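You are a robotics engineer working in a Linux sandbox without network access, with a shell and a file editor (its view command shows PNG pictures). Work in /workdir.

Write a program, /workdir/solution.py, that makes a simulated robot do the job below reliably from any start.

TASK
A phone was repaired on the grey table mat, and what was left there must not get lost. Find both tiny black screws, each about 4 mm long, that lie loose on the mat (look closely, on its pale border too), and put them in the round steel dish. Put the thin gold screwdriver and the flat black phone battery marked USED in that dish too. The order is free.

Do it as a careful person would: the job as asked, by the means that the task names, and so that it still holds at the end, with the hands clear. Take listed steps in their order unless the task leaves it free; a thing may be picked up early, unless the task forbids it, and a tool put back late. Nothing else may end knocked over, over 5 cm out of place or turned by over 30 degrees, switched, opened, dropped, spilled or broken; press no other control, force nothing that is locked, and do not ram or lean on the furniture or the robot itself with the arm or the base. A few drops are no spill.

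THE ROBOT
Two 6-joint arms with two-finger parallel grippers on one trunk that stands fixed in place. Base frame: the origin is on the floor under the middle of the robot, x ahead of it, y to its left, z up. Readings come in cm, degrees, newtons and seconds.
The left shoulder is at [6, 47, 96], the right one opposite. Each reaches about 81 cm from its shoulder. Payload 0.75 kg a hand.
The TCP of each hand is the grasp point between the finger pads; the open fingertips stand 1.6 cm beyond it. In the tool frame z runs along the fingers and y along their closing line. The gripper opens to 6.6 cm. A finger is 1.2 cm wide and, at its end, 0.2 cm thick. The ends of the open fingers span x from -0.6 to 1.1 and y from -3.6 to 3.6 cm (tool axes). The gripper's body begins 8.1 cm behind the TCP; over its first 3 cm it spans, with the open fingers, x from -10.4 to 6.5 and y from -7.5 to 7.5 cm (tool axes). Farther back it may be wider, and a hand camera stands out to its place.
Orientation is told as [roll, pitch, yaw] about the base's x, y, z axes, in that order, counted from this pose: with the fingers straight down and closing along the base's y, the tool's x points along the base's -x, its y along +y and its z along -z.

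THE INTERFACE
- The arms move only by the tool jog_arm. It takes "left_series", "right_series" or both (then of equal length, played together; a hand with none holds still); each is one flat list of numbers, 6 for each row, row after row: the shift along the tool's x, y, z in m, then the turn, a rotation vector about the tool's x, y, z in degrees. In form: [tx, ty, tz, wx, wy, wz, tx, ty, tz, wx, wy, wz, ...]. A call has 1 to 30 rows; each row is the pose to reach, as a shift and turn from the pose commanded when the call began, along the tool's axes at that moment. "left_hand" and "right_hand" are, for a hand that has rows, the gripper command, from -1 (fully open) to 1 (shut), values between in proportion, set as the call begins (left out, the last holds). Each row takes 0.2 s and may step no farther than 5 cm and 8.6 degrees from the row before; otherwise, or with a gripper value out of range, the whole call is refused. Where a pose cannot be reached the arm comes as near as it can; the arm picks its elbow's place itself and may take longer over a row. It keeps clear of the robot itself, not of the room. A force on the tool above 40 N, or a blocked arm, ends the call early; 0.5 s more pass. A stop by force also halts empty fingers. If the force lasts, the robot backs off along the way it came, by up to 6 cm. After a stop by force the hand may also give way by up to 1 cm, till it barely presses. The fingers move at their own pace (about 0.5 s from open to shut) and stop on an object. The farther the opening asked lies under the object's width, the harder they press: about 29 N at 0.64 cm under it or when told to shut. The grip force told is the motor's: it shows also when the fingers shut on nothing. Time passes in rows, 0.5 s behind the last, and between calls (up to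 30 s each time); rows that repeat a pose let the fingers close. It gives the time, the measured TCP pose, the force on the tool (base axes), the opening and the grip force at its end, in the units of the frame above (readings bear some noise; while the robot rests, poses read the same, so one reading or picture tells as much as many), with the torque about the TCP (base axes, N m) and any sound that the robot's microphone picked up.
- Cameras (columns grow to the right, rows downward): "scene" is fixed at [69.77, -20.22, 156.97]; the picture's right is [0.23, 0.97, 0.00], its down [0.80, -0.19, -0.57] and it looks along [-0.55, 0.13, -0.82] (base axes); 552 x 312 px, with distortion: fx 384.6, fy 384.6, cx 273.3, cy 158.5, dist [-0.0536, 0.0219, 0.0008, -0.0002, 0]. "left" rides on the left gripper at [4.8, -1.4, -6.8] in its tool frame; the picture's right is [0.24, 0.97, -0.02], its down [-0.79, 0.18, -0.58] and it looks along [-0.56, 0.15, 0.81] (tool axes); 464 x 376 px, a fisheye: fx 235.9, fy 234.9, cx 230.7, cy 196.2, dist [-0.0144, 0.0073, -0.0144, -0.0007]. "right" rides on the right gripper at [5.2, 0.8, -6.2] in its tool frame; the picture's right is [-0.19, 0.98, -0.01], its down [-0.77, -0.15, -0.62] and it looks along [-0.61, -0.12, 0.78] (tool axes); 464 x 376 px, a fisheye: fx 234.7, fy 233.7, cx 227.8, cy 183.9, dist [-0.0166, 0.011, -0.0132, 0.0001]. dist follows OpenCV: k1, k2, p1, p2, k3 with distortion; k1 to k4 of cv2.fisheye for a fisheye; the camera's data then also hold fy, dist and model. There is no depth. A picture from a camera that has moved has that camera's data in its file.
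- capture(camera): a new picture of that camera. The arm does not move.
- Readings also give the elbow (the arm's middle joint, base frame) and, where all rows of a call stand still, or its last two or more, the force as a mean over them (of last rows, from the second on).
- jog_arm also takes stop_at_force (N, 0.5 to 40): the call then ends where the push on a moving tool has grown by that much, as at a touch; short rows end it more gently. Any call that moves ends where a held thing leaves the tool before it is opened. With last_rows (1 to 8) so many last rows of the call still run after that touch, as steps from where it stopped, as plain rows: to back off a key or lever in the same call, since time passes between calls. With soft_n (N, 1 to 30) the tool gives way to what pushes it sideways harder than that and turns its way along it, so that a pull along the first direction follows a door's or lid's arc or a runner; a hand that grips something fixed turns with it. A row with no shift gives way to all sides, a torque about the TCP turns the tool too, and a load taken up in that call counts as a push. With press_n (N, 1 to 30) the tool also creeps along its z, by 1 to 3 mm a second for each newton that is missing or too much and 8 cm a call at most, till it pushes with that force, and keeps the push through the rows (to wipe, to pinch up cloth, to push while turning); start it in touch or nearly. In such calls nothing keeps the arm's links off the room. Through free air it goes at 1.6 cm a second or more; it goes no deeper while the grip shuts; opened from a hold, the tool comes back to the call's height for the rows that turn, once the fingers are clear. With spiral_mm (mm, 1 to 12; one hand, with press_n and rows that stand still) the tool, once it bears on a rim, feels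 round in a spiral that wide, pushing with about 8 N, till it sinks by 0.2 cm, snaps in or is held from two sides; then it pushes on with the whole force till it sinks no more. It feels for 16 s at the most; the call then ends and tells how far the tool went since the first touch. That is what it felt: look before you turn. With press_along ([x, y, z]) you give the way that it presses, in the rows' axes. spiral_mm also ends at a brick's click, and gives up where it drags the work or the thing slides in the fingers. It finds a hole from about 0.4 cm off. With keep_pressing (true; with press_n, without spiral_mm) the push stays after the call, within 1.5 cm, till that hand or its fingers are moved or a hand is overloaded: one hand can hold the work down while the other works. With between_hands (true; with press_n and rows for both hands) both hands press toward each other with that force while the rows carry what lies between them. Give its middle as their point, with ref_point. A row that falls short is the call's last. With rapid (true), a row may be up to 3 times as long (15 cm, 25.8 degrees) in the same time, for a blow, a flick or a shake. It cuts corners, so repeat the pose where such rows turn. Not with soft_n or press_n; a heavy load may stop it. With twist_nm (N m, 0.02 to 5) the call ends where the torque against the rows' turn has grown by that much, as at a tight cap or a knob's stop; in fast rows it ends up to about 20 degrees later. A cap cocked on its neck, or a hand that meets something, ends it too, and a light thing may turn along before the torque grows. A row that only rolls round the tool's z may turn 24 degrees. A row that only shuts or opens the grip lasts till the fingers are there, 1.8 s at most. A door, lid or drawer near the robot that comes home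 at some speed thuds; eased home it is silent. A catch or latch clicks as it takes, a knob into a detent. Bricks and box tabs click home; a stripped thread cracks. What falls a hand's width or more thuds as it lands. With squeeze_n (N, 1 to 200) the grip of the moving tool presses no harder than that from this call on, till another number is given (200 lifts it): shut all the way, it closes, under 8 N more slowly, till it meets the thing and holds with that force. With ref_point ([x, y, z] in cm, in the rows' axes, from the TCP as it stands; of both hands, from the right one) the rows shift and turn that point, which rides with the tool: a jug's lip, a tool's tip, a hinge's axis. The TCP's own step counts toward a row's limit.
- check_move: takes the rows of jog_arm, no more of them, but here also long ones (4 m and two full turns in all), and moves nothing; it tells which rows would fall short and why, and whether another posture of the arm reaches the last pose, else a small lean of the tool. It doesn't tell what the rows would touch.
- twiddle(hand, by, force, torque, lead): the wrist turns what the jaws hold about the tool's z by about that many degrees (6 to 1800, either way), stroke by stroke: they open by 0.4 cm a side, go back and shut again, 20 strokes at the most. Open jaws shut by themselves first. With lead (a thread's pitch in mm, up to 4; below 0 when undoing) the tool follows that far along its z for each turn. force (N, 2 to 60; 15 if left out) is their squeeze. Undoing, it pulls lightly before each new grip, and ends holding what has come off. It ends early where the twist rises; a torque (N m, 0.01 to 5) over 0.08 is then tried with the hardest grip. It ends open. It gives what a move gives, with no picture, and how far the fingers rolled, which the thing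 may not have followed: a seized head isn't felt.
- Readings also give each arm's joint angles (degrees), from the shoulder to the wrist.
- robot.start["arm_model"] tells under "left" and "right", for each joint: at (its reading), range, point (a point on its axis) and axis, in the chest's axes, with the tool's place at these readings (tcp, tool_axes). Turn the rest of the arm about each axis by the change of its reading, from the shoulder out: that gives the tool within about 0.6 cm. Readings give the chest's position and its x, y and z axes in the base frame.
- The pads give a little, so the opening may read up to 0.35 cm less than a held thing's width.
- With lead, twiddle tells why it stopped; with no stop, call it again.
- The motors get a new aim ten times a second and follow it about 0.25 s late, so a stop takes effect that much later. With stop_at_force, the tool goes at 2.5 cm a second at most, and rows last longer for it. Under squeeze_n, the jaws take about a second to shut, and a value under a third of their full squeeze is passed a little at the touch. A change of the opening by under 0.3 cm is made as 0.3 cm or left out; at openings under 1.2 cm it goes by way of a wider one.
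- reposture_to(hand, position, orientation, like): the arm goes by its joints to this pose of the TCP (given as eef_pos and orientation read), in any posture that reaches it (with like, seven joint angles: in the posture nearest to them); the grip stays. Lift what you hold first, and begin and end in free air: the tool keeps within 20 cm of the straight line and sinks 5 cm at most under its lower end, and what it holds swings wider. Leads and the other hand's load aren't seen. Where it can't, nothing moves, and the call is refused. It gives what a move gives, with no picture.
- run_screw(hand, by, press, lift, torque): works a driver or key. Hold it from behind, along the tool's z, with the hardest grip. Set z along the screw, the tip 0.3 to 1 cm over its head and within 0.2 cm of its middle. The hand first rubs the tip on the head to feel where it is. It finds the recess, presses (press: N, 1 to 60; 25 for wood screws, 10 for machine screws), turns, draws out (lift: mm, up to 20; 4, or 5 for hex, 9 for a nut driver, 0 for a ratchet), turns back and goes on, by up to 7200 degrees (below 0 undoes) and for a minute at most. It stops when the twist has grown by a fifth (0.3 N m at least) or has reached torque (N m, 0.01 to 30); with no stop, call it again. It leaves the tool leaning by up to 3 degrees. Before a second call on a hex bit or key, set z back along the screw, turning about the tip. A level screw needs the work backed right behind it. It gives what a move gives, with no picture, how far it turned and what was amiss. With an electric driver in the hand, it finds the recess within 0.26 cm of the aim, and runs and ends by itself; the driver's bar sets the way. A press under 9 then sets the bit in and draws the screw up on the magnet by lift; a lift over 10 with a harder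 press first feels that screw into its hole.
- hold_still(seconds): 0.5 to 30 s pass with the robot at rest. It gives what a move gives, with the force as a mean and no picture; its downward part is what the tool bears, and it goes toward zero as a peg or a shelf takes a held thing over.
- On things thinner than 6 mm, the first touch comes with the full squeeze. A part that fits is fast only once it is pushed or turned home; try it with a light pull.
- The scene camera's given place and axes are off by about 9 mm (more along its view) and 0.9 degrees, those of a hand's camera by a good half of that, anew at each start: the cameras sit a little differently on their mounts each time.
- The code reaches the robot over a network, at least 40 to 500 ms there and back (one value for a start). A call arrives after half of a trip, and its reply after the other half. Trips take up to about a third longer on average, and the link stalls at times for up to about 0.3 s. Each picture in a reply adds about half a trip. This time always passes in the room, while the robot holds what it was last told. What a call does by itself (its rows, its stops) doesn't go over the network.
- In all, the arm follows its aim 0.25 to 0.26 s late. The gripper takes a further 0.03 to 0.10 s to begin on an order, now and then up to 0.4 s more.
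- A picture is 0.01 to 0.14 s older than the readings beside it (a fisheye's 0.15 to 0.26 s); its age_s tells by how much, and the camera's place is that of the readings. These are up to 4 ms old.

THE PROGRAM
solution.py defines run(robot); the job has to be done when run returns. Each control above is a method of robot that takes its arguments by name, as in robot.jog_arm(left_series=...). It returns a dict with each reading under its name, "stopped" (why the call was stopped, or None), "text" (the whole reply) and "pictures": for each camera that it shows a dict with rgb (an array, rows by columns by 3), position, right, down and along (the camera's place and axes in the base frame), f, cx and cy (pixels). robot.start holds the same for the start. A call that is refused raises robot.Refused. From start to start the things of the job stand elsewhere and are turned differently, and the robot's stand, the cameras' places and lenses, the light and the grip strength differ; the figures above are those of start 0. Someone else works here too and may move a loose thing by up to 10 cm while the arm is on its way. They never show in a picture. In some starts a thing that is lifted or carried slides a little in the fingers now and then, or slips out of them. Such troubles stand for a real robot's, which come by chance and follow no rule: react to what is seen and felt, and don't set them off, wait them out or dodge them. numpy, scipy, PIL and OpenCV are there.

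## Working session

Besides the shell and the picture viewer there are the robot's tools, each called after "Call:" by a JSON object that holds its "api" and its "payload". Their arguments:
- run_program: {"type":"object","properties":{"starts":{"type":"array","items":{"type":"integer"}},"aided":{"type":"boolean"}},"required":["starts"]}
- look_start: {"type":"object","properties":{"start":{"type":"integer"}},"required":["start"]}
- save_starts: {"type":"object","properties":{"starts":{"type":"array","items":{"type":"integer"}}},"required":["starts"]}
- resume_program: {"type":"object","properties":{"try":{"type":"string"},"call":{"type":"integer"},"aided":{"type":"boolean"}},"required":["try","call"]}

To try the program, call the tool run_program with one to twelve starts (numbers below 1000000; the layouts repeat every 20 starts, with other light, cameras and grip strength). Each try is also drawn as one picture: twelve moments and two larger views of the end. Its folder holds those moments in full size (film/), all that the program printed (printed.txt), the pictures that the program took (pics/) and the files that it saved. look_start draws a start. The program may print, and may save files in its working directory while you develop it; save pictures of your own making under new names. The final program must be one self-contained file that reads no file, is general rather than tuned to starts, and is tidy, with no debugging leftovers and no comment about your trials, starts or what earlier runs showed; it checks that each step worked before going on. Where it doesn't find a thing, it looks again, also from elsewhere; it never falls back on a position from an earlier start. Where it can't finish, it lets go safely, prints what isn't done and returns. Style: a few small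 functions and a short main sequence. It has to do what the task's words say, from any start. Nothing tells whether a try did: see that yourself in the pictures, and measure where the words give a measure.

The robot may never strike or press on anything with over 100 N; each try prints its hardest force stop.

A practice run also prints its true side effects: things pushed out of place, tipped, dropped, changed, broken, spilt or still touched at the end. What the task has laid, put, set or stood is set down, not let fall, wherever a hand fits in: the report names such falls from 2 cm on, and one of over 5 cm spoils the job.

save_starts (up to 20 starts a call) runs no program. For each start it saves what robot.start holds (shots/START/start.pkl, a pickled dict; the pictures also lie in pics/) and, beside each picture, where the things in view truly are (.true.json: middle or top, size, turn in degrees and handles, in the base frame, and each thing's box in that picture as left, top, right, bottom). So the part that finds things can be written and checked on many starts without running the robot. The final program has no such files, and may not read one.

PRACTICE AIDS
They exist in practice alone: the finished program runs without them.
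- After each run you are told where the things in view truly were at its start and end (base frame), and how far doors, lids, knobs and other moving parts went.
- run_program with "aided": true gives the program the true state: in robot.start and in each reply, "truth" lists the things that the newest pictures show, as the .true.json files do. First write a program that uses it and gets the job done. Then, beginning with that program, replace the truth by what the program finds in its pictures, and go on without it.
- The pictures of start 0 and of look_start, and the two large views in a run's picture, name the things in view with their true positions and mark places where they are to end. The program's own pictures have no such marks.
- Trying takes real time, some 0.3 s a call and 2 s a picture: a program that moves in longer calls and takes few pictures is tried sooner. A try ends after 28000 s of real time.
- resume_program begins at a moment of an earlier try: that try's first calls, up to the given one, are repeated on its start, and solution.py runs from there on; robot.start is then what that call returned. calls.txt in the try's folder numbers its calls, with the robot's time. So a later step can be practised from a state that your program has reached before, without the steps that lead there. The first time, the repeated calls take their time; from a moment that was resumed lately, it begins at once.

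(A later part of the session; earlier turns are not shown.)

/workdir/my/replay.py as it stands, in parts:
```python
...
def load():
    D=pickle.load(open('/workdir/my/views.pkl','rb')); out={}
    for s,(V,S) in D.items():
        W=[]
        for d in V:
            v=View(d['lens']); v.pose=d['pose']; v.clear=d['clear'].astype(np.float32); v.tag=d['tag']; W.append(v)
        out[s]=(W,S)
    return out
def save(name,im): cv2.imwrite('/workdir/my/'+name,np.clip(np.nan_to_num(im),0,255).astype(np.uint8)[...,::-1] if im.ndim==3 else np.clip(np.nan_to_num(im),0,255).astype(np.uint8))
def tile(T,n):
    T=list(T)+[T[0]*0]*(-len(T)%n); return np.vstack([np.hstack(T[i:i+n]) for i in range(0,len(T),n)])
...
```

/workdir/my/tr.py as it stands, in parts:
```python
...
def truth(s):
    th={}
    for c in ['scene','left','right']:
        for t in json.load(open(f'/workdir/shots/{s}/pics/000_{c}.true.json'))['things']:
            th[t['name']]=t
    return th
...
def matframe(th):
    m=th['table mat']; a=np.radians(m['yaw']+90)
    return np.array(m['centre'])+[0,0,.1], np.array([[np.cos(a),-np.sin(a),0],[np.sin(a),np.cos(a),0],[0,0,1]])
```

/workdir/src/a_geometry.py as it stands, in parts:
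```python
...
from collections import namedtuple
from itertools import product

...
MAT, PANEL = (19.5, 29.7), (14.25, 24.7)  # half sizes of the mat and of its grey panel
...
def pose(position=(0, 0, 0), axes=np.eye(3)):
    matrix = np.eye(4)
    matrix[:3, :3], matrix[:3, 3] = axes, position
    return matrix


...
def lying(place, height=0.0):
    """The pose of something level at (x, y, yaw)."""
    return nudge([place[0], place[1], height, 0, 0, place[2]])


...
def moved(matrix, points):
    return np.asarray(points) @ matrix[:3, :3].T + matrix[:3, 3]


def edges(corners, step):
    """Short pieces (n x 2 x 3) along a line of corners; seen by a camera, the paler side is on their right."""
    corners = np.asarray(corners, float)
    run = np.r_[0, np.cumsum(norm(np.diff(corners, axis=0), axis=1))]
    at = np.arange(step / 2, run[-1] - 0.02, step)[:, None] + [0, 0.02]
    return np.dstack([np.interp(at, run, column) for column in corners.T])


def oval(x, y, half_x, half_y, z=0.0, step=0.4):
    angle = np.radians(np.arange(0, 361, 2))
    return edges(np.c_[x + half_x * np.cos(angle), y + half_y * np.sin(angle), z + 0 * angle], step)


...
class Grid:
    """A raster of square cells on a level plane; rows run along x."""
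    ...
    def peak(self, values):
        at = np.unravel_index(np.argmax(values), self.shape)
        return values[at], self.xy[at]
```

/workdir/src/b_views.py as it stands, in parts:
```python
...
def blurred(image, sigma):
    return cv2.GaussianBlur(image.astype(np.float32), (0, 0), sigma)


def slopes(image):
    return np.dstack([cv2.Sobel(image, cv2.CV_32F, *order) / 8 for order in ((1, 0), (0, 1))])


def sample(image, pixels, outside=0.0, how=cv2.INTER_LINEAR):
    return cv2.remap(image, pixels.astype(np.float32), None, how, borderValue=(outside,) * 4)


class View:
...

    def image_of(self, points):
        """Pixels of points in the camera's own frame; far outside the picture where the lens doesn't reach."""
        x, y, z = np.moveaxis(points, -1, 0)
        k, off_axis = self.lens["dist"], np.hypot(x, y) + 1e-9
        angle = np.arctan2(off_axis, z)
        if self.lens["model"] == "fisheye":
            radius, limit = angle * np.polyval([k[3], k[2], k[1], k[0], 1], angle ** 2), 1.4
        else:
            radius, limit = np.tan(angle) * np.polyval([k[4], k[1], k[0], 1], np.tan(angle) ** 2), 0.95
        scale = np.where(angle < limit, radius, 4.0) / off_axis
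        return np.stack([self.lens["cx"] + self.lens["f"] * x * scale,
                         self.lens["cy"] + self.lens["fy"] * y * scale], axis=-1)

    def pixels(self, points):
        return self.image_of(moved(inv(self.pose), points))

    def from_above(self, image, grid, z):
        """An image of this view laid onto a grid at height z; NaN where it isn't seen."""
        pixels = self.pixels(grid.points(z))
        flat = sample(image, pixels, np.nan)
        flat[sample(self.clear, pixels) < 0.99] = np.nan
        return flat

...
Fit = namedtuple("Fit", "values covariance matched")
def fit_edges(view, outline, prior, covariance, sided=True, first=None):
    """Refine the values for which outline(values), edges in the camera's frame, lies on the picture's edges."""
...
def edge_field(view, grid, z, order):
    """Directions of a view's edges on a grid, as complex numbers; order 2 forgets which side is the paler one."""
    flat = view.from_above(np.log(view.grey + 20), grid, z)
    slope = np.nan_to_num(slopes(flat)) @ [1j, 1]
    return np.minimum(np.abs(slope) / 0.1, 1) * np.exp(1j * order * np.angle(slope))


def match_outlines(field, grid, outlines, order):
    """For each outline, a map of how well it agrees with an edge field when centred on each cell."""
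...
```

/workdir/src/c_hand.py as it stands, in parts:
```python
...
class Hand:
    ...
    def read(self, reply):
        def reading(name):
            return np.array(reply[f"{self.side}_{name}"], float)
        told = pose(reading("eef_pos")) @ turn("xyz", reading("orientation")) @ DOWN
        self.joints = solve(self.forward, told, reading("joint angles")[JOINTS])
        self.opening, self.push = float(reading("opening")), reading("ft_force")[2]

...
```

View /workdir/my/a.png

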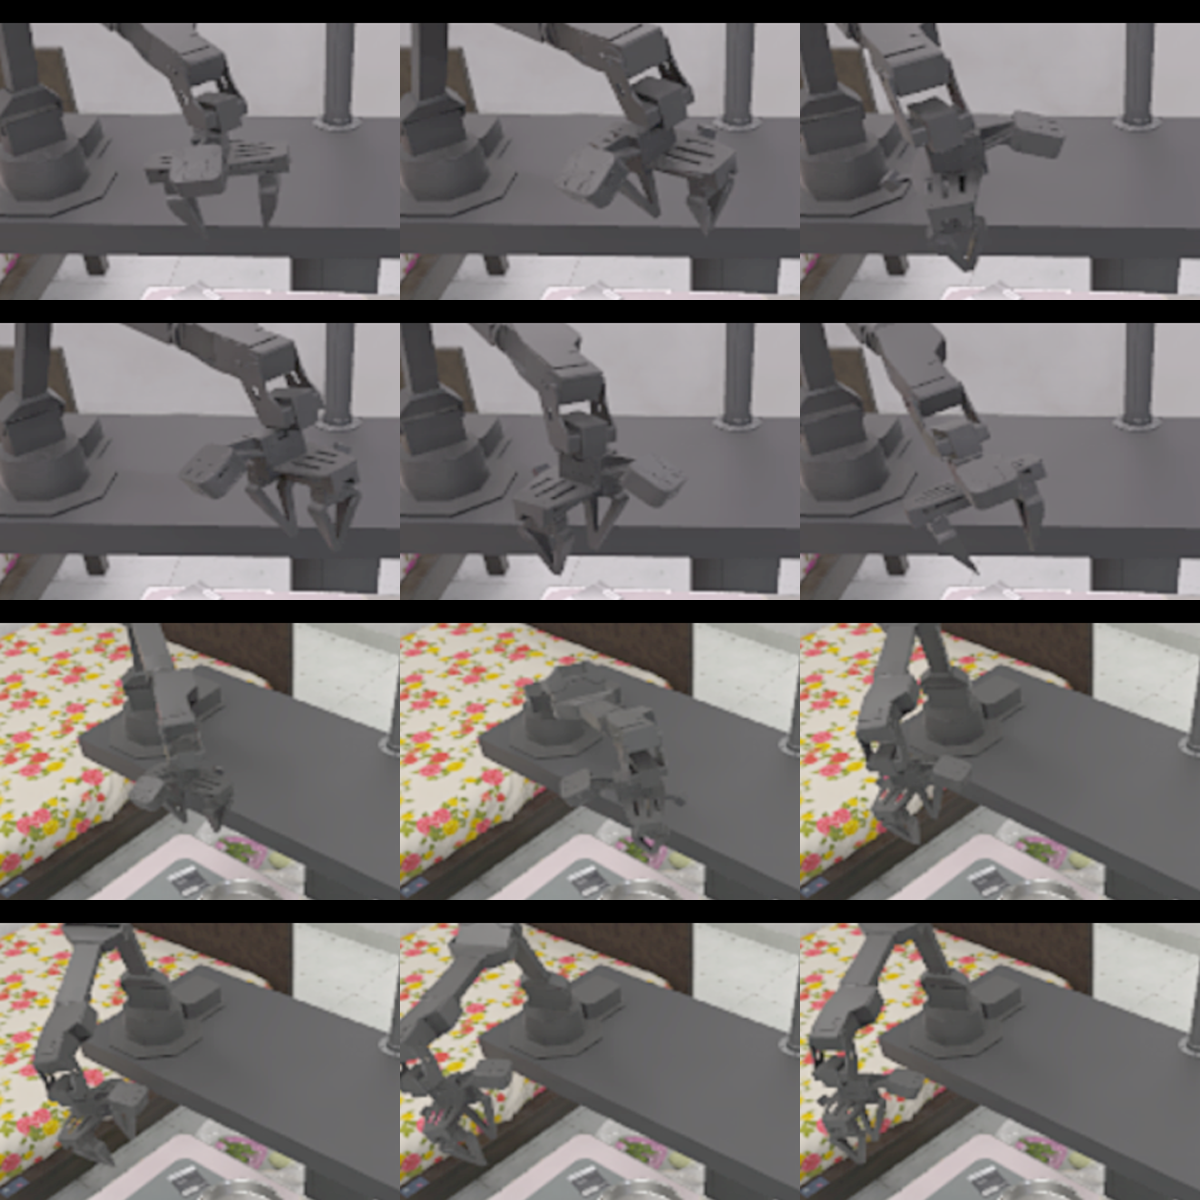

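```bash
cd /workdir/my && cat > t15.py <<'EOF'
from replay import *
T=[];U=[]
for s,(V,S) in load().items():
    th=tr.truth(s); c,R=tr.matframe(th)
    for n,half,z,out in (('used phone battery',(4,4),.35,T),('precision screwdriver',(1,6),.45,U)):
        p=(np.array(th[n]['centre'])-c)@R; yaw=th[n]['yaw']-th['table mat']['yaw']-90
        print(s,n[-7:],th[n]['size'],yaw,end='; ')
        g=Grid(-np.array(half),np.array(half)-1e-6,1/(25 if out is T else 50))
        ims=[]
        for v in V:
            P=v.pose; v.pose=inv(lying([*p[:2],yaw+(0 if out is T else 90)]))@P; ims.append(v.from_above(v.rgb,g,z)); v.pose=P
        out.append(min(zip(ims,V),key=lambda a:np.isnan(a[0]).mean()*60+norm(a[1].pose[:3,3]-p))[0])
    print()
save('a.png',np.vstack([tile(T,6),tile(U,2)]))
EOF
python3 t15.py
```

```text
1 battery [5.5, 6.6, 0.3] 163.0; 1 wdriver [0.9, 0.9, 10.2] 130.0; 
2 battery [5.5, 6.6, 0.3] 93.0; 2 wdriver [0.9, 0.9, 10.2] -52.0; 
3 battery [5.5, 6.6, 0.3] -7.0; 3 wdriver [0.9, 0.9, 10.2] 9.0; 
4 battery [5.5, 6.6, 0.3] -171.0; 4 wdriver [0.9, 0.9, 10.2] -61.0; 
5 battery [5.5, 6.6, 0.3] 151.0; 5 wdriver [0.9, 0.9, 10.2] -11.0; 
6 battery [5.5, 6.6, 0.3] 90.0; 6 wdriver [0.9, 0.9, 10.2] -152.0; 
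7 battery [5.5, 6.6, 0.3] 96.0; 7 wdriver [0.9, 0.9, 10.2] 65.0; 
8 battery [5.5, 6.6, 0.3] 10.0; 8 wdriver [0.9, 0.9, 10.2] 85.0; 
9 battery [5.5, 6.6, 0.3] 132.0; 9 wdriver [0.9, 0.9, 10.2] -70.0; 
12 battery [5.5, 6.6, 0.3] 196.0; 12 wdriver [0.9, 0.9, 10.2] 144.0; 
13 battery [5.5, 6.6, 0.3] -132.0; 13 wdriver [0.9, 0.9, 10.2] -174.0; 
16 battery [5.5, 6.6, 0.3] -75.0; 16 wdriver [0.9, 0.9, 10.2] 131.0; 
```

View /workdir/my/a.png

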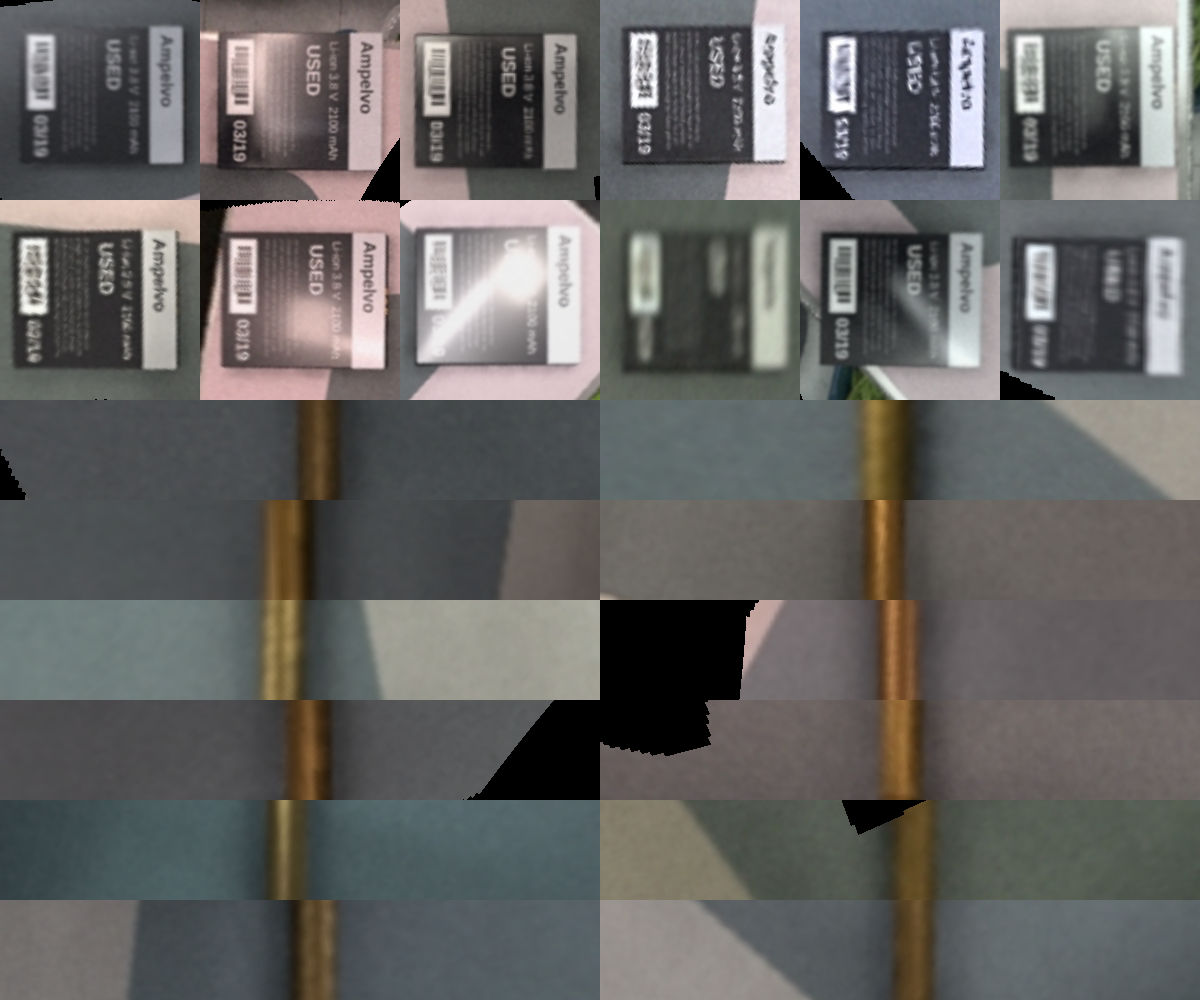

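```bash
cd /workdir/my
cat > t15.py <<'EOF'
from replay import *
print({tuple(tr.truth(s)[n]['size']) for s in range(40) for n in('used phone battery','precision screwdriver','table mat') if n in tr.truth(s)})
U=[]
for s,(V,S) in load().items():
    th=tr.truth(s); c,R=tr.matframe(th)
    n,half,z='precision screwdriver',(.8,6),.45
    p=(np.array(th[n]['centre'])-c)@R; yaw=th[n]['yaw']-th['table mat']['yaw']-90
    g=Grid(-np.array(half),np.array(half)-1e-6,1/50)
    ims=[]
    for v in V:
        P=v.pose; v.pose=inv(lying([*p[:2],yaw]))@P; ims.append(v.from_above(v.rgb,g,z)); v.pose=P
    im=min(zip(ims,V),key=lambda a:np.isnan(a[0]).mean()*60+norm(a[1].pose[:3,3]-p))[0]
    gold=np.log((im[...,1]+8)/(im[...,2]+8)); gold-=np.nanmedian(gold)
    U+=[im,np.dstack([gold*300]*3)]
save('a.png',tile(U,2))
EOF
python3 t15.py
```

```text
{(59.4, 39.0, 0.2), (5.5, 6.6, 0.3), (0.9, 0.9, 10.2)}
```

View /workdir/my/a.png

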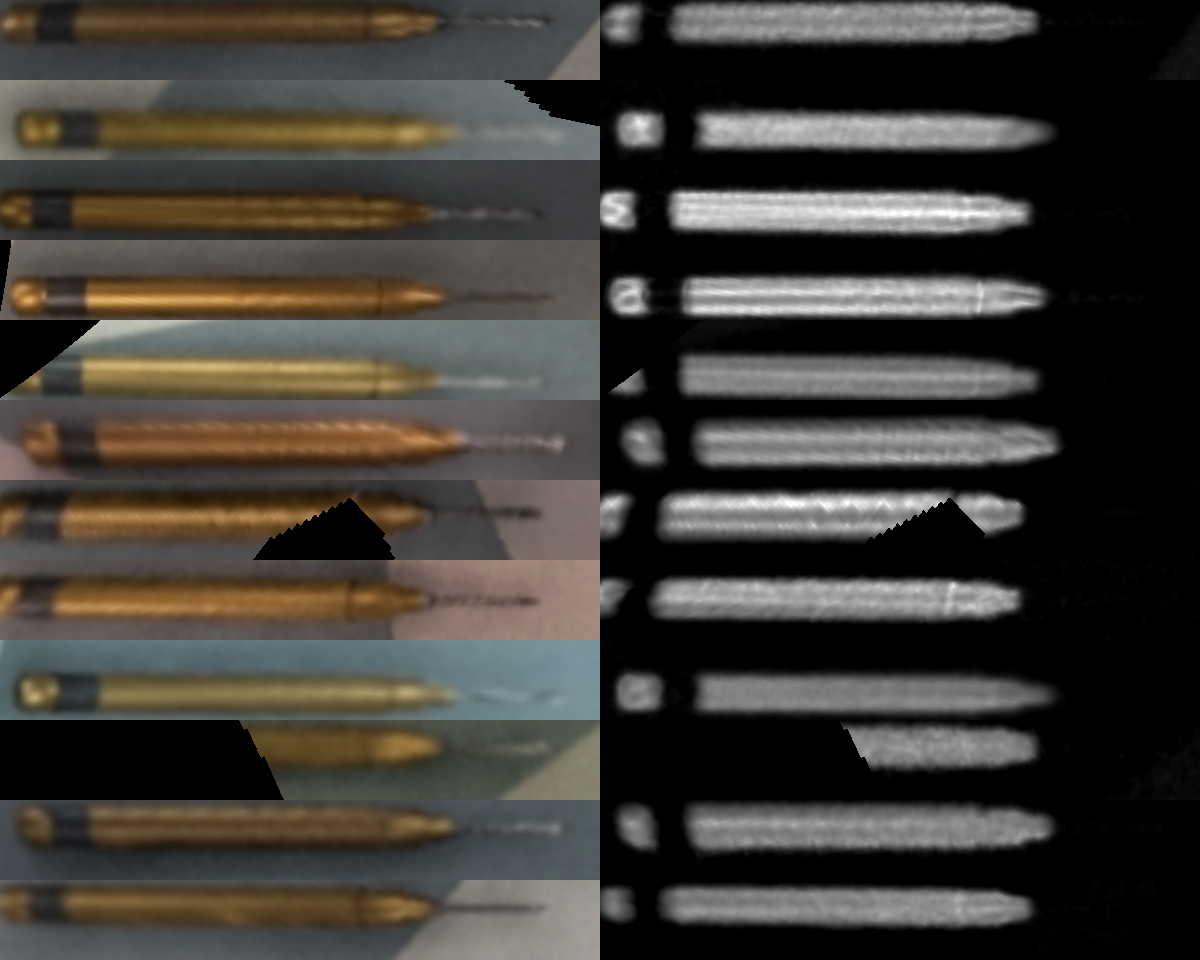

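```bash
cd /workdir && cat > src/d_things.py <<'EOF'
# ---------------------------------------------------------------- finding things

def flat_edges(corners, step=0.25):
    return edges([[x, y, 0] for x, y in corners], step)


LABEL = np.vstack([    # the battery's black field, its white heading and its bar code
    flat_edges([(-3.3, -2.75), (2, -2.75), (2, 2.75), (-3.3, 2.75), (-3.3, -2.75)]),
    flat_edges([(2.1, 2.75), (3.3, 2.75), (3.3, -2.75), (2.1, -2.75)]),
    flat_edges([(-2.9, -0.5), (-2.9, 2.5), (-1.8, 2.5), (-1.8, -0.5), (-2.9, -0.5)])])
HANDLE = np.vstack([    # the screwdriver's gold handle and its cap
    flat_edges([(3.35, -0.15), (2.05, -0.4), (-3.85, -0.4), (-3.85, 0.4), (2.05, 0.4), (3.35, 0.15)], 0.15),
    flat_edges([(-4.6, 0.38), (-4.6, -0.38), (-5.45, -0.38), (-5.45, 0.38), (-4.6, 0.38)], 0.08)])
DISH_FLOOR = 0.8    # radius of the dish's floor, as a share of the rim's


def dish_outline(place):
    x, y, radius, height = place
    return np.vstack([oval(0, 0, 1, 1, z, 0.06) * [size, size, 1]
                      for size, z in ((radius, height), (DISH_FLOOR * radius, 0.2))]) + [x, y, 0]


Kind = namedtuple("Kind", "name height outline trials spread half opening", defaults=[None] * 5)
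DISH = Kind("dish", 4.2, dish_outline, np.arange(6.2, 8.9, 0.15), 0.2)
BATTERY = Kind("battery", 0.35, lambda place: moved(lying(place, place[3]), LABEL), range(0, 360, 5), 3)
DRIVER = Kind("screwdriver", 0.45, lambda place: moved(lying(place, place[3]), HANDLE), range(0, 360, 3), 2)


def locate(kind, views, allowed=lambda xy: True):
    """The place (x, y, yaw or radius, height) of the dish, battery or screwdriver in these views, or None."""
    grid, order = Grid(-np.add(MAT, 3), np.add(MAT, 3), 0.2), 2 if kind is DISH else 1
    views = [view.golden() if kind is DRIVER else view for view in views]
    field = sum(edge_field(view, grid, kind.height, order) for view in views)
    outlines = [kind.outline([0, 0, trial, kind.height]) for trial in kind.trials]
    maps = match_outlines(field, grid, [lines[lines[:, 0, 2] > kind.height / 2] for lines in outlines], order)
    within = allowed(grid.xy)
    score, xy, trial = max(((*grid.peak(scores * within), trial) for scores, trial in zip(maps, kind.trials)),
                       key=lambda peak: peak[0])
    fit, seen = Fit(np.r_[xy, trial, kind.height], np.diag([0.3, 0.3, kind.spread, 0.3 if kind is DISH else 0.05]) ** 2, False), False
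    for view in sorted(views, key=lambda view: -norm(view.pose[:3, 3] - [*xy, 0])):
        fit = fit_edges(view, lambda x: moved(inv(view.pose), kind.outline(x)), fit.values,
                        fit.covariance + np.diag([0.1, 0.1, 0, 0]) ** 2, sided=order == 1)
        seen = seen | fit.matched
    return fit.values, score, seen.mean()


EOF
python3 - <<'EOF'
p='/workdir/src/b_views.py'; s=open(p).read()
s=s.replace('''    def image_of(self, points):''','''    def golden(self):
        """The same view, in which gold is pale and all else is dark."""
        view, smooth = copy(self), blurred(self.rgb, 0.8) + 8
        view.grey = 100 * smooth[..., 1] / smooth[..., 2]
        return view

    def image_of(self, points):''')
open(p,'w').write(s)
p='/workdir/src/a_geometry.py'; s=open(p).read()
s=s.replace("from itertools import product","from copy import copy\nfrom itertools import product")
open(p,'w').write(s)
EOF
cd my && cat > t16.py <<'EOF'
from replay import *
T=[]
for s,(V,S) in load().items():
    th=tr.truth(s); c,R=tr.matframe(th)
    for n,kind in (('steel parts dish',DISH),('used phone battery',BATTERY),('precision screwdriver',DRIVER)):
        p=(np.array(th[n]['centre'])-c)@R; yaw=th[n]['yaw']-th['table mat']['yaw']
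        t=time.time(); pl,sc,seen=locate(kind,V); t=time.time()-t
        good=[];bad=[]
        for v in V:
            q,a,b=locate(kind,[v]); (good if norm(q[:2]-pl[:2])<.7 else bad).append((round(a,2),round(b,2)))
        ex=(2*pl[2]-np.mean(th[n]['size'][:2]),pl[3]-th[n]['size'][2]) if kind is DISH else ((pl[2]-yaw+180)%360-180,pl[3])
        print(s,kind.name[:4],(pl[:2]-p[:2]).round(2),np.round(ex,2),'%.2f %.2f %.1fs'%(sc,seen,t),'good',' '.join('%.2f/%.2f'%g for g in sorted(good)[::-1][:5]),'bad',np.max(bad,axis=0))
        v=max(V,key=lambda v:sample(v.clear,v.pixels(kind.outline(pl)[:,:1])).mean()*60-norm(v.pose[:3,3]-p))
        px=v.pixels(kind.outline(pl)[:,0]); lo=px.min(0)-8; k=200/((px.max(0)+8-lo).max())
        im=cv2.warpAffine(v.rgb,np.array([[k,0,-lo[0]*k],[0,k,-lo[1]*k]]),(200,200),flags=cv2.INTER_CUBIC)
        for a in ((px-lo)*k).round().astype(int): im[a[1],a[0]]=(255,0,0)
        T.append(im)
save('a.png',tile(T[0::3]+T[1::3]+T[2::3],6))
EOF
python3 t16.py
```

```text
1 dish [-0.27 -0.47] [0.01 0.71] 2.40 0.78 0.3s good 0.60/0.43 0.46/0.34 bad [0.59 0.45]
1 batt [ 0.19 -0.04] [0.58 0.33] 3.93 0.95 0.3s good 0.58/0.73 0.57/0.82 0.53/0.72 0.50/0.88 0.48/0.79 bad [0.32 0.25]
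1 scre [0.52 0.  ] [0.48 0.46] 2.91 0.87 0.4s good 0.68/0.68 0.65/0.72 0.62/0.44 0.58/0.65 0.31/0.73 bad [0.29 0.3 ]
2 dish [ 0.17 -0.11] [-0.49 -0.41] 2.93 0.86 0.3s good 0.57/0.46 0.44/0.39 bad [0.5  0.51]
2 batt [0.04 0.04] [-0.05  0.28] 2.70 0.97 0.3s good 0.55/0.82 0.50/0.80 0.34/0.80 bad [0.4  0.37]
2 scre [-0.11 -0.43] [0.15 0.45] 3.71 0.85 0.3s good 0.73/0.69 0.70/0.45 0.69/0.42 0.51/0.43 0.44/0.40 bad [0.57 0.35]
3 dish [ 0.02 -0.23] [-0.41 -0.32] 3.03 0.81 0.3s good 0.53/0.20 0.43/0.35 0.40/0.25 0.34/0.19 0.27/0.19 bad [0.74 0.49]
3 batt [ 0.   -0.24] [-0.25  0.21] 4.25 0.95 0.3s good 0.71/0.79 0.69/0.81 0.61/0.75 0.61/0.72 0.57/0.70 bad [0.37 0.32]
3 scre [ 0.35 -0.7 ] [-0.53  0.39] 3.87 0.87 0.4s good 0.74/0.73 0.72/0.53 0.70/0.73 0.52/0.70 0.50/0.55 bad [0.59 0.56]
4 dish [-0.05 -0.24] [0.17 0.08] 2.53 0.85 0.3s good 0.48/0.35 0.46/0.28 0.34/0.28 bad [0.52 0.34]
4 batt [ 0.23 -0.07] [0.63 0.3 ] 2.79 0.93 0.3s good 0.53/0.68 0.49/0.83 0.47/0.69 0.45/0.60 0.43/0.78 bad [0.36 0.42]
4 scre [-0.15 -0.44] [-0.03  0.39] 2.96 0.91 0.4s good 0.71/0.59 0.67/0.73 0.65/0.62 bad [0.71 0.75]
5 dish [-0.01 -0.09] [0.24 0.03] 2.50 0.78 0.3s good 0.50/0.44 0.50/0.42 0.30/0.14 bad [0.51 0.41]
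5 batt [ 0.11 -0.16] [-0.03  0.33] 3.21 0.96 0.3s good 0.66/0.83 0.63/0.74 0.53/0.71 0.44/0.68 0.41/0.65 bad [0.36 0.32]
5 scre [ 0.22 -0.59] [-0.82  0.43] 3.44 0.86 0.3s good 0.67/0.68 0.64/0.59 0.61/0.73 0.56/0.65 0.55/0.73 bad [0.43 0.5 ]
6 dish [ 0.09 -0.21] [-0.51 -0.17] 1.56 0.66 0.2s good 0.51/0.42 0.38/0.27 0.26/0.16 bad [0.33 0.23]
6 batt [ 0.31 -0.13] [1.05 0.4 ] 1.79 0.95 0.2s good 0.55/0.74 0.53/0.74 0.48/0.87 0.25/0.34 bad [0.37 0.34]
6 scre [-0.05  0.04] [0.26 0.44] 2.99 0.89 0.3s good 0.71/0.58 0.66/0.71 0.50/0.47 0.48/0.74 bad [0.56 0.56]
7 dish [ 0.36 -0.12] [-0.19 -0.31] 1.47 0.66 0.2s good  bad [0.4  0.29]
7 batt [ 0.24 -0.02] [0.31 0.32] 3.49 0.96 0.2s good 0.67/0.72 0.61/0.86 0.56/0.88 0.51/0.56 0.48/0.74 bad [0.33 0.38]
7 scre [ 0.81 -0.53] [0.29 0.46] 2.58 0.85 0.4s good 0.65/0.71 0.64/0.68 0.59/0.57 0.38/0.41 0.17/0.11 bad [0.42 0.59]
8 dish [ 0.15 -0.1 ] [ 0.2  -0.13] 2.48 0.78 0.3s good 0.55/0.25 0.44/0.36 bad [0.44 0.25]
8 batt [-0.03  0.06] [-0.33  0.32] 2.40 0.95 0.2s good 0.64/0.81 0.56/0.83 0.46/0.87 0.36/0.63 0.35/0.54 bad [0.37 0.31]
8 scre [ 0.85 -0.09] [-0.22  0.39] 3.85 0.85 0.4s good 0.69/0.72 0.67/0.67 0.45/0.24 0.37/0.53 0.34/0.15 bad [0.51 0.46]
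9 dish [ 0.15 -0.07] [ 0.2  -0.06] 2.44 0.83 0.3s good 0.58/0.40 0.41/0.31 bad [0.52 0.26]
9 batt [0.19 0.05] [0.35 0.44] 2.63 0.97 0.3s good 0.56/0.90 0.55/0.83 0.41/0.44 0.33/0.79 0.33/0.54 bad [0.32 0.32]
9 scre [-0.24 -0.37] [-0.2   0.44] 3.09 0.89 0.4s good 0.65/0.71 0.65/0.39 0.42/0.41 0.40/0.70 0.29/0.33 bad [0.43 0.27]
12 dish [ 0.1  -0.05] [0.21 0.04] 1.70 0.69 0.2s good 0.38/0.31 0.38/0.23 bad [0.61 0.31]
12 batt [ 0.24 -0.21] [0.25 0.35] 3.24 0.94 0.3s good 0.60/0.71 0.50/0.49 0.46/0.45 0.41/0.50 0.39/0.61 bad [0.37 0.24]
12 scre [0.51 0.21] [-0.32  0.42] 1.12 0.72 0.3s good 0.50/0.47 0.37/0.63 bad [0.36 0.24]
13 dish [ 0.05 -0.03] [-0.04 -0.03] 2.50 0.83 0.3s good 0.46/0.17 0.44/0.35 0.33/0.29 bad [0.57 0.42]
13 batt [-0.06  0.04] [-0.84  0.23] 1.79 0.85 0.3s good 0.51/0.60 0.49/0.68 0.37/0.41 0.36/0.43 bad [0.34 0.36]
13 scre [0.25 0.29] [-0.1   0.37] 3.66 0.92 0.4s good 0.68/0.75 0.66/0.76 0.65/0.72 0.54/0.66 0.46/0.63 bad [0.34 0.65]
16 dish [0.23 0.07] [-0.33 -0.57] 2.22 0.78 0.3s good 0.42/0.35 0.38/0.35 0.38/0.30 0.30/0.24 0.24/0.20 bad [0.37 0.26]
16 batt [-0.01 -0.03] [-0.51  0.32] 2.31 0.93 0.2s good 0.68/0.66 0.64/0.75 0.45/0.63 bad [0.35 0.31]
16 scre [0.65 0.21] [-0.33  0.47] 3.06 0.90 0.4s good 0.66/0.42 0.63/0.53 0.55/0.53 0.27/0.30 bad [0.4  0.44]
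```

View /workdir/my/a.png

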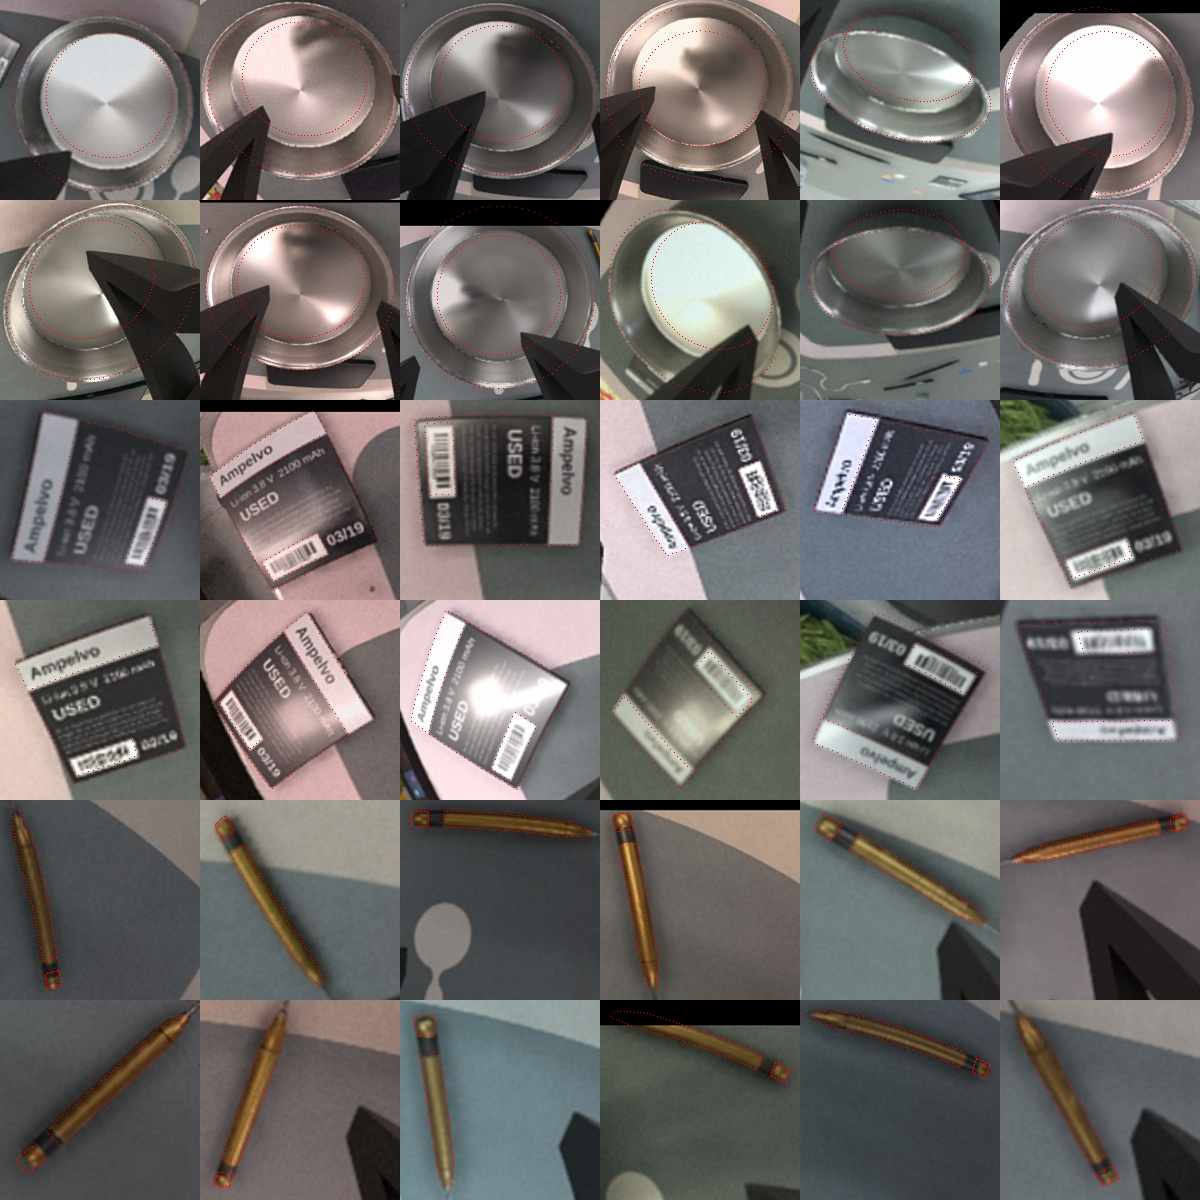

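```bash
cd /workdir/my && cat > t17.py <<'EOF'
from replay import *
T=[]
ang=np.radians(np.arange(0,360,6)); u=np.c_[np.cos(ang),np.sin(ang),0*ang]
for s,(V,S) in load().items():
    th=tr.truth(s); c,R=tr.matframe(th); d=th['steel parts dish']; p=(np.array(d['centre'])-c)@R
    V=[v for v in V if v.tag!='start' and norm(v.pose[:2,3]-p[:2])<20]
    G=[slopes(np.log(blurred(v.rgb.mean(2),.5)+20)) for v in V]
    rs=np.arange(4.8,8.6,.04); zs=np.arange(-.2,5,.04)
    def acc(xy,rs,zs):
        A=0
        P=np.r_[xy,0]+rs[None,:,None,None]*u[None,None]+zs[:,None,None,None]*np.array([0,0,1])
        for v,g in zip(V,G):
            px=v.pixels(P); t=np.roll(px,1,2)-np.roll(px,-1,2); t/=norm(t,axis=-1,keepdims=True)+1e-9
            q=px.reshape(-1,len(ang),2); gg=sample(g,q).reshape(px.shape); cl=sample(v.clear,q).reshape(px.shape[:3])
            A=A+(np.minimum(np.abs(gg[...,0]*t[...,1]-gg[...,1]*t[...,0]),.15)*cl).sum(-1)
        return A
    def sc(xy):
        return acc(xy,np.arange(-.6,.3,.06)+d['size'][0]/2,np.arange(-.3,.3,.1)+d['size'][2]).max()+acc(xy,np.arange(-.5,.5,.06)+d['size'][0]*.38,np.arange(-.1,.5,.1)).max()
    xy=max((p[:2]+o for o in product(np.arange(-.3,.31,.1),repeat=2)),key=sc)
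    A=acc(xy,rs,zs)
    lo=np.unravel_index(A[:30].argmax(),A[:30].shape); hi=np.unravel_index(A[90:].argmax(),A[90:].shape)
    print(s,d['size'],(xy-p[:2]).round(1),'floor %.2f z %.2f rim %.2f z %.2f ratio %.3f'%(rs[lo[1]],zs[lo[0]],rs[hi[1]],zs[hi[0]+90],rs[lo[1]]/d['size'][0]*2))
    T.append(cv2.resize((A/A.max())[::-1]**2*255,None,fx=2,fy=2))
save('a.png',tile(T,6))
EOF
python3 t17.py
```

```text
1 [16.0, 15.6, 4.0] [ 0.2 -0.1] floor 6.76 z 0.96 rim 8.00 z 4.00 ratio 0.845
2 [14.5, 14.1, 4.5] [ 0.1 -0.1] floor 6.04 z 0.96 rim 7.24 z 4.48 ratio 0.833
3 [15.9, 15.5, 4.2] [ 0.2 -0.2] floor 6.72 z 0.96 rim 8.00 z 4.16 ratio 0.845
4 [16.1, 15.7, 4.1] [ 0.2 -0.1] floor 6.76 z 0.96 rim 8.04 z 4.16 ratio 0.840
5 [14.4, 14.0, 4.0] [ 0.2 -0.1] floor 6.04 z 0.96 rim 7.16 z 3.92 ratio 0.839
6 [14.2, 13.9, 4.0] [ 0.2 -0.2] floor 6.00 z 0.96 rim 7.08 z 4.00 ratio 0.845
7 [14.8, 14.4, 4.5] [ 0.3 -0.2] floor 6.24 z 0.96 rim 7.36 z 4.40 ratio 0.843
8 [16.2, 15.8, 4.0] [ 0.1 -0.1] floor 6.84 z 0.96 rim 8.08 z 3.88 ratio 0.844
9 [15.9, 15.5, 4.3] [ 0.1 -0.1] floor 6.68 z 0.96 rim 7.88 z 4.28 ratio 0.840
12 [13.9, 13.5, 4.2] [ 0.2 -0.1] floor 5.84 z 0.96 rim 6.92 z 4.08 ratio 0.840
13 [14.8, 14.5, 4.1] [ 0.1 -0.2] floor 6.20 z 0.96 rim 7.40 z 3.92 ratio 0.838
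16 [13.9, 13.5, 4.5] [ 0.2 -0.1] floor 5.80 z 0.96 rim 6.56 z 4.16 ratio 0.835
```

View /workdir/my/a.png

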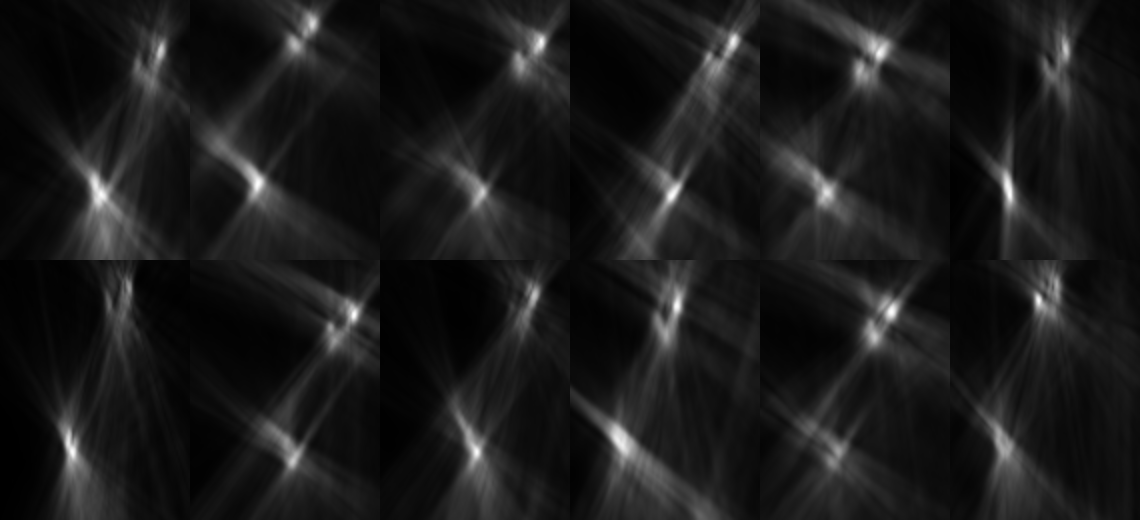

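```bash
cd /workdir/my && sed -i 's/A\[:30\]/A[:60]/g; s/d\[.size.\]\[0\]\*.38,np.arange(-.1,.5,.1)/d["size"][0]*.415,np.arange(.9,1.6,.1)/' t17.py && python3 t17.py
```

```text
1 [16.0, 15.6, 4.0] [ 0.2 -0.1] floor 6.80 z 1.08 rim 8.00 z 4.00 ratio 0.850
2 [14.5, 14.1, 4.5] [ 0.1 -0.1] floor 6.12 z 1.28 rim 7.24 z 4.48 ratio 0.844
3 [15.9, 15.5, 4.2] [ 0.2 -0.2] floor 6.84 z 1.12 rim 8.00 z 4.16 ratio 0.860
4 [16.1, 15.7, 4.1] [ 0.2 -0.1] floor 6.84 z 1.08 rim 8.04 z 4.16 ratio 0.850
5 [14.4, 14.0, 4.0] [ 0.1 -0.1] floor 6.08 z 1.16 rim 7.20 z 4.00 ratio 0.844
6 [14.2, 13.9, 4.0] [ 0.2 -0.2] floor 5.96 z 1.08 rim 7.08 z 4.00 ratio 0.839
7 [14.8, 14.4, 4.5] [ 0.3 -0.2] floor 6.24 z 1.12 rim 7.36 z 4.40 ratio 0.843
8 [16.2, 15.8, 4.0] [ 0.1 -0.1] floor 6.84 z 0.96 rim 8.08 z 3.88 ratio 0.844
9 [15.9, 15.5, 4.3] [ 0.1 -0.1] floor 6.72 z 1.12 rim 7.88 z 4.28 ratio 0.845
12 [13.9, 13.5, 4.2] [ 0.1 -0.1] floor 5.76 z 1.40 rim 6.92 z 4.12 ratio 0.829
13 [14.8, 14.5, 4.1] [ 0.1 -0.1] floor 6.36 z 1.16 rim 7.44 z 3.96 ratio 0.859
16 [13.9, 13.5, 4.5] [ 0.2 -0.1] floor 5.84 z 1.16 rim 6.56 z 4.16 ratio 0.840
```

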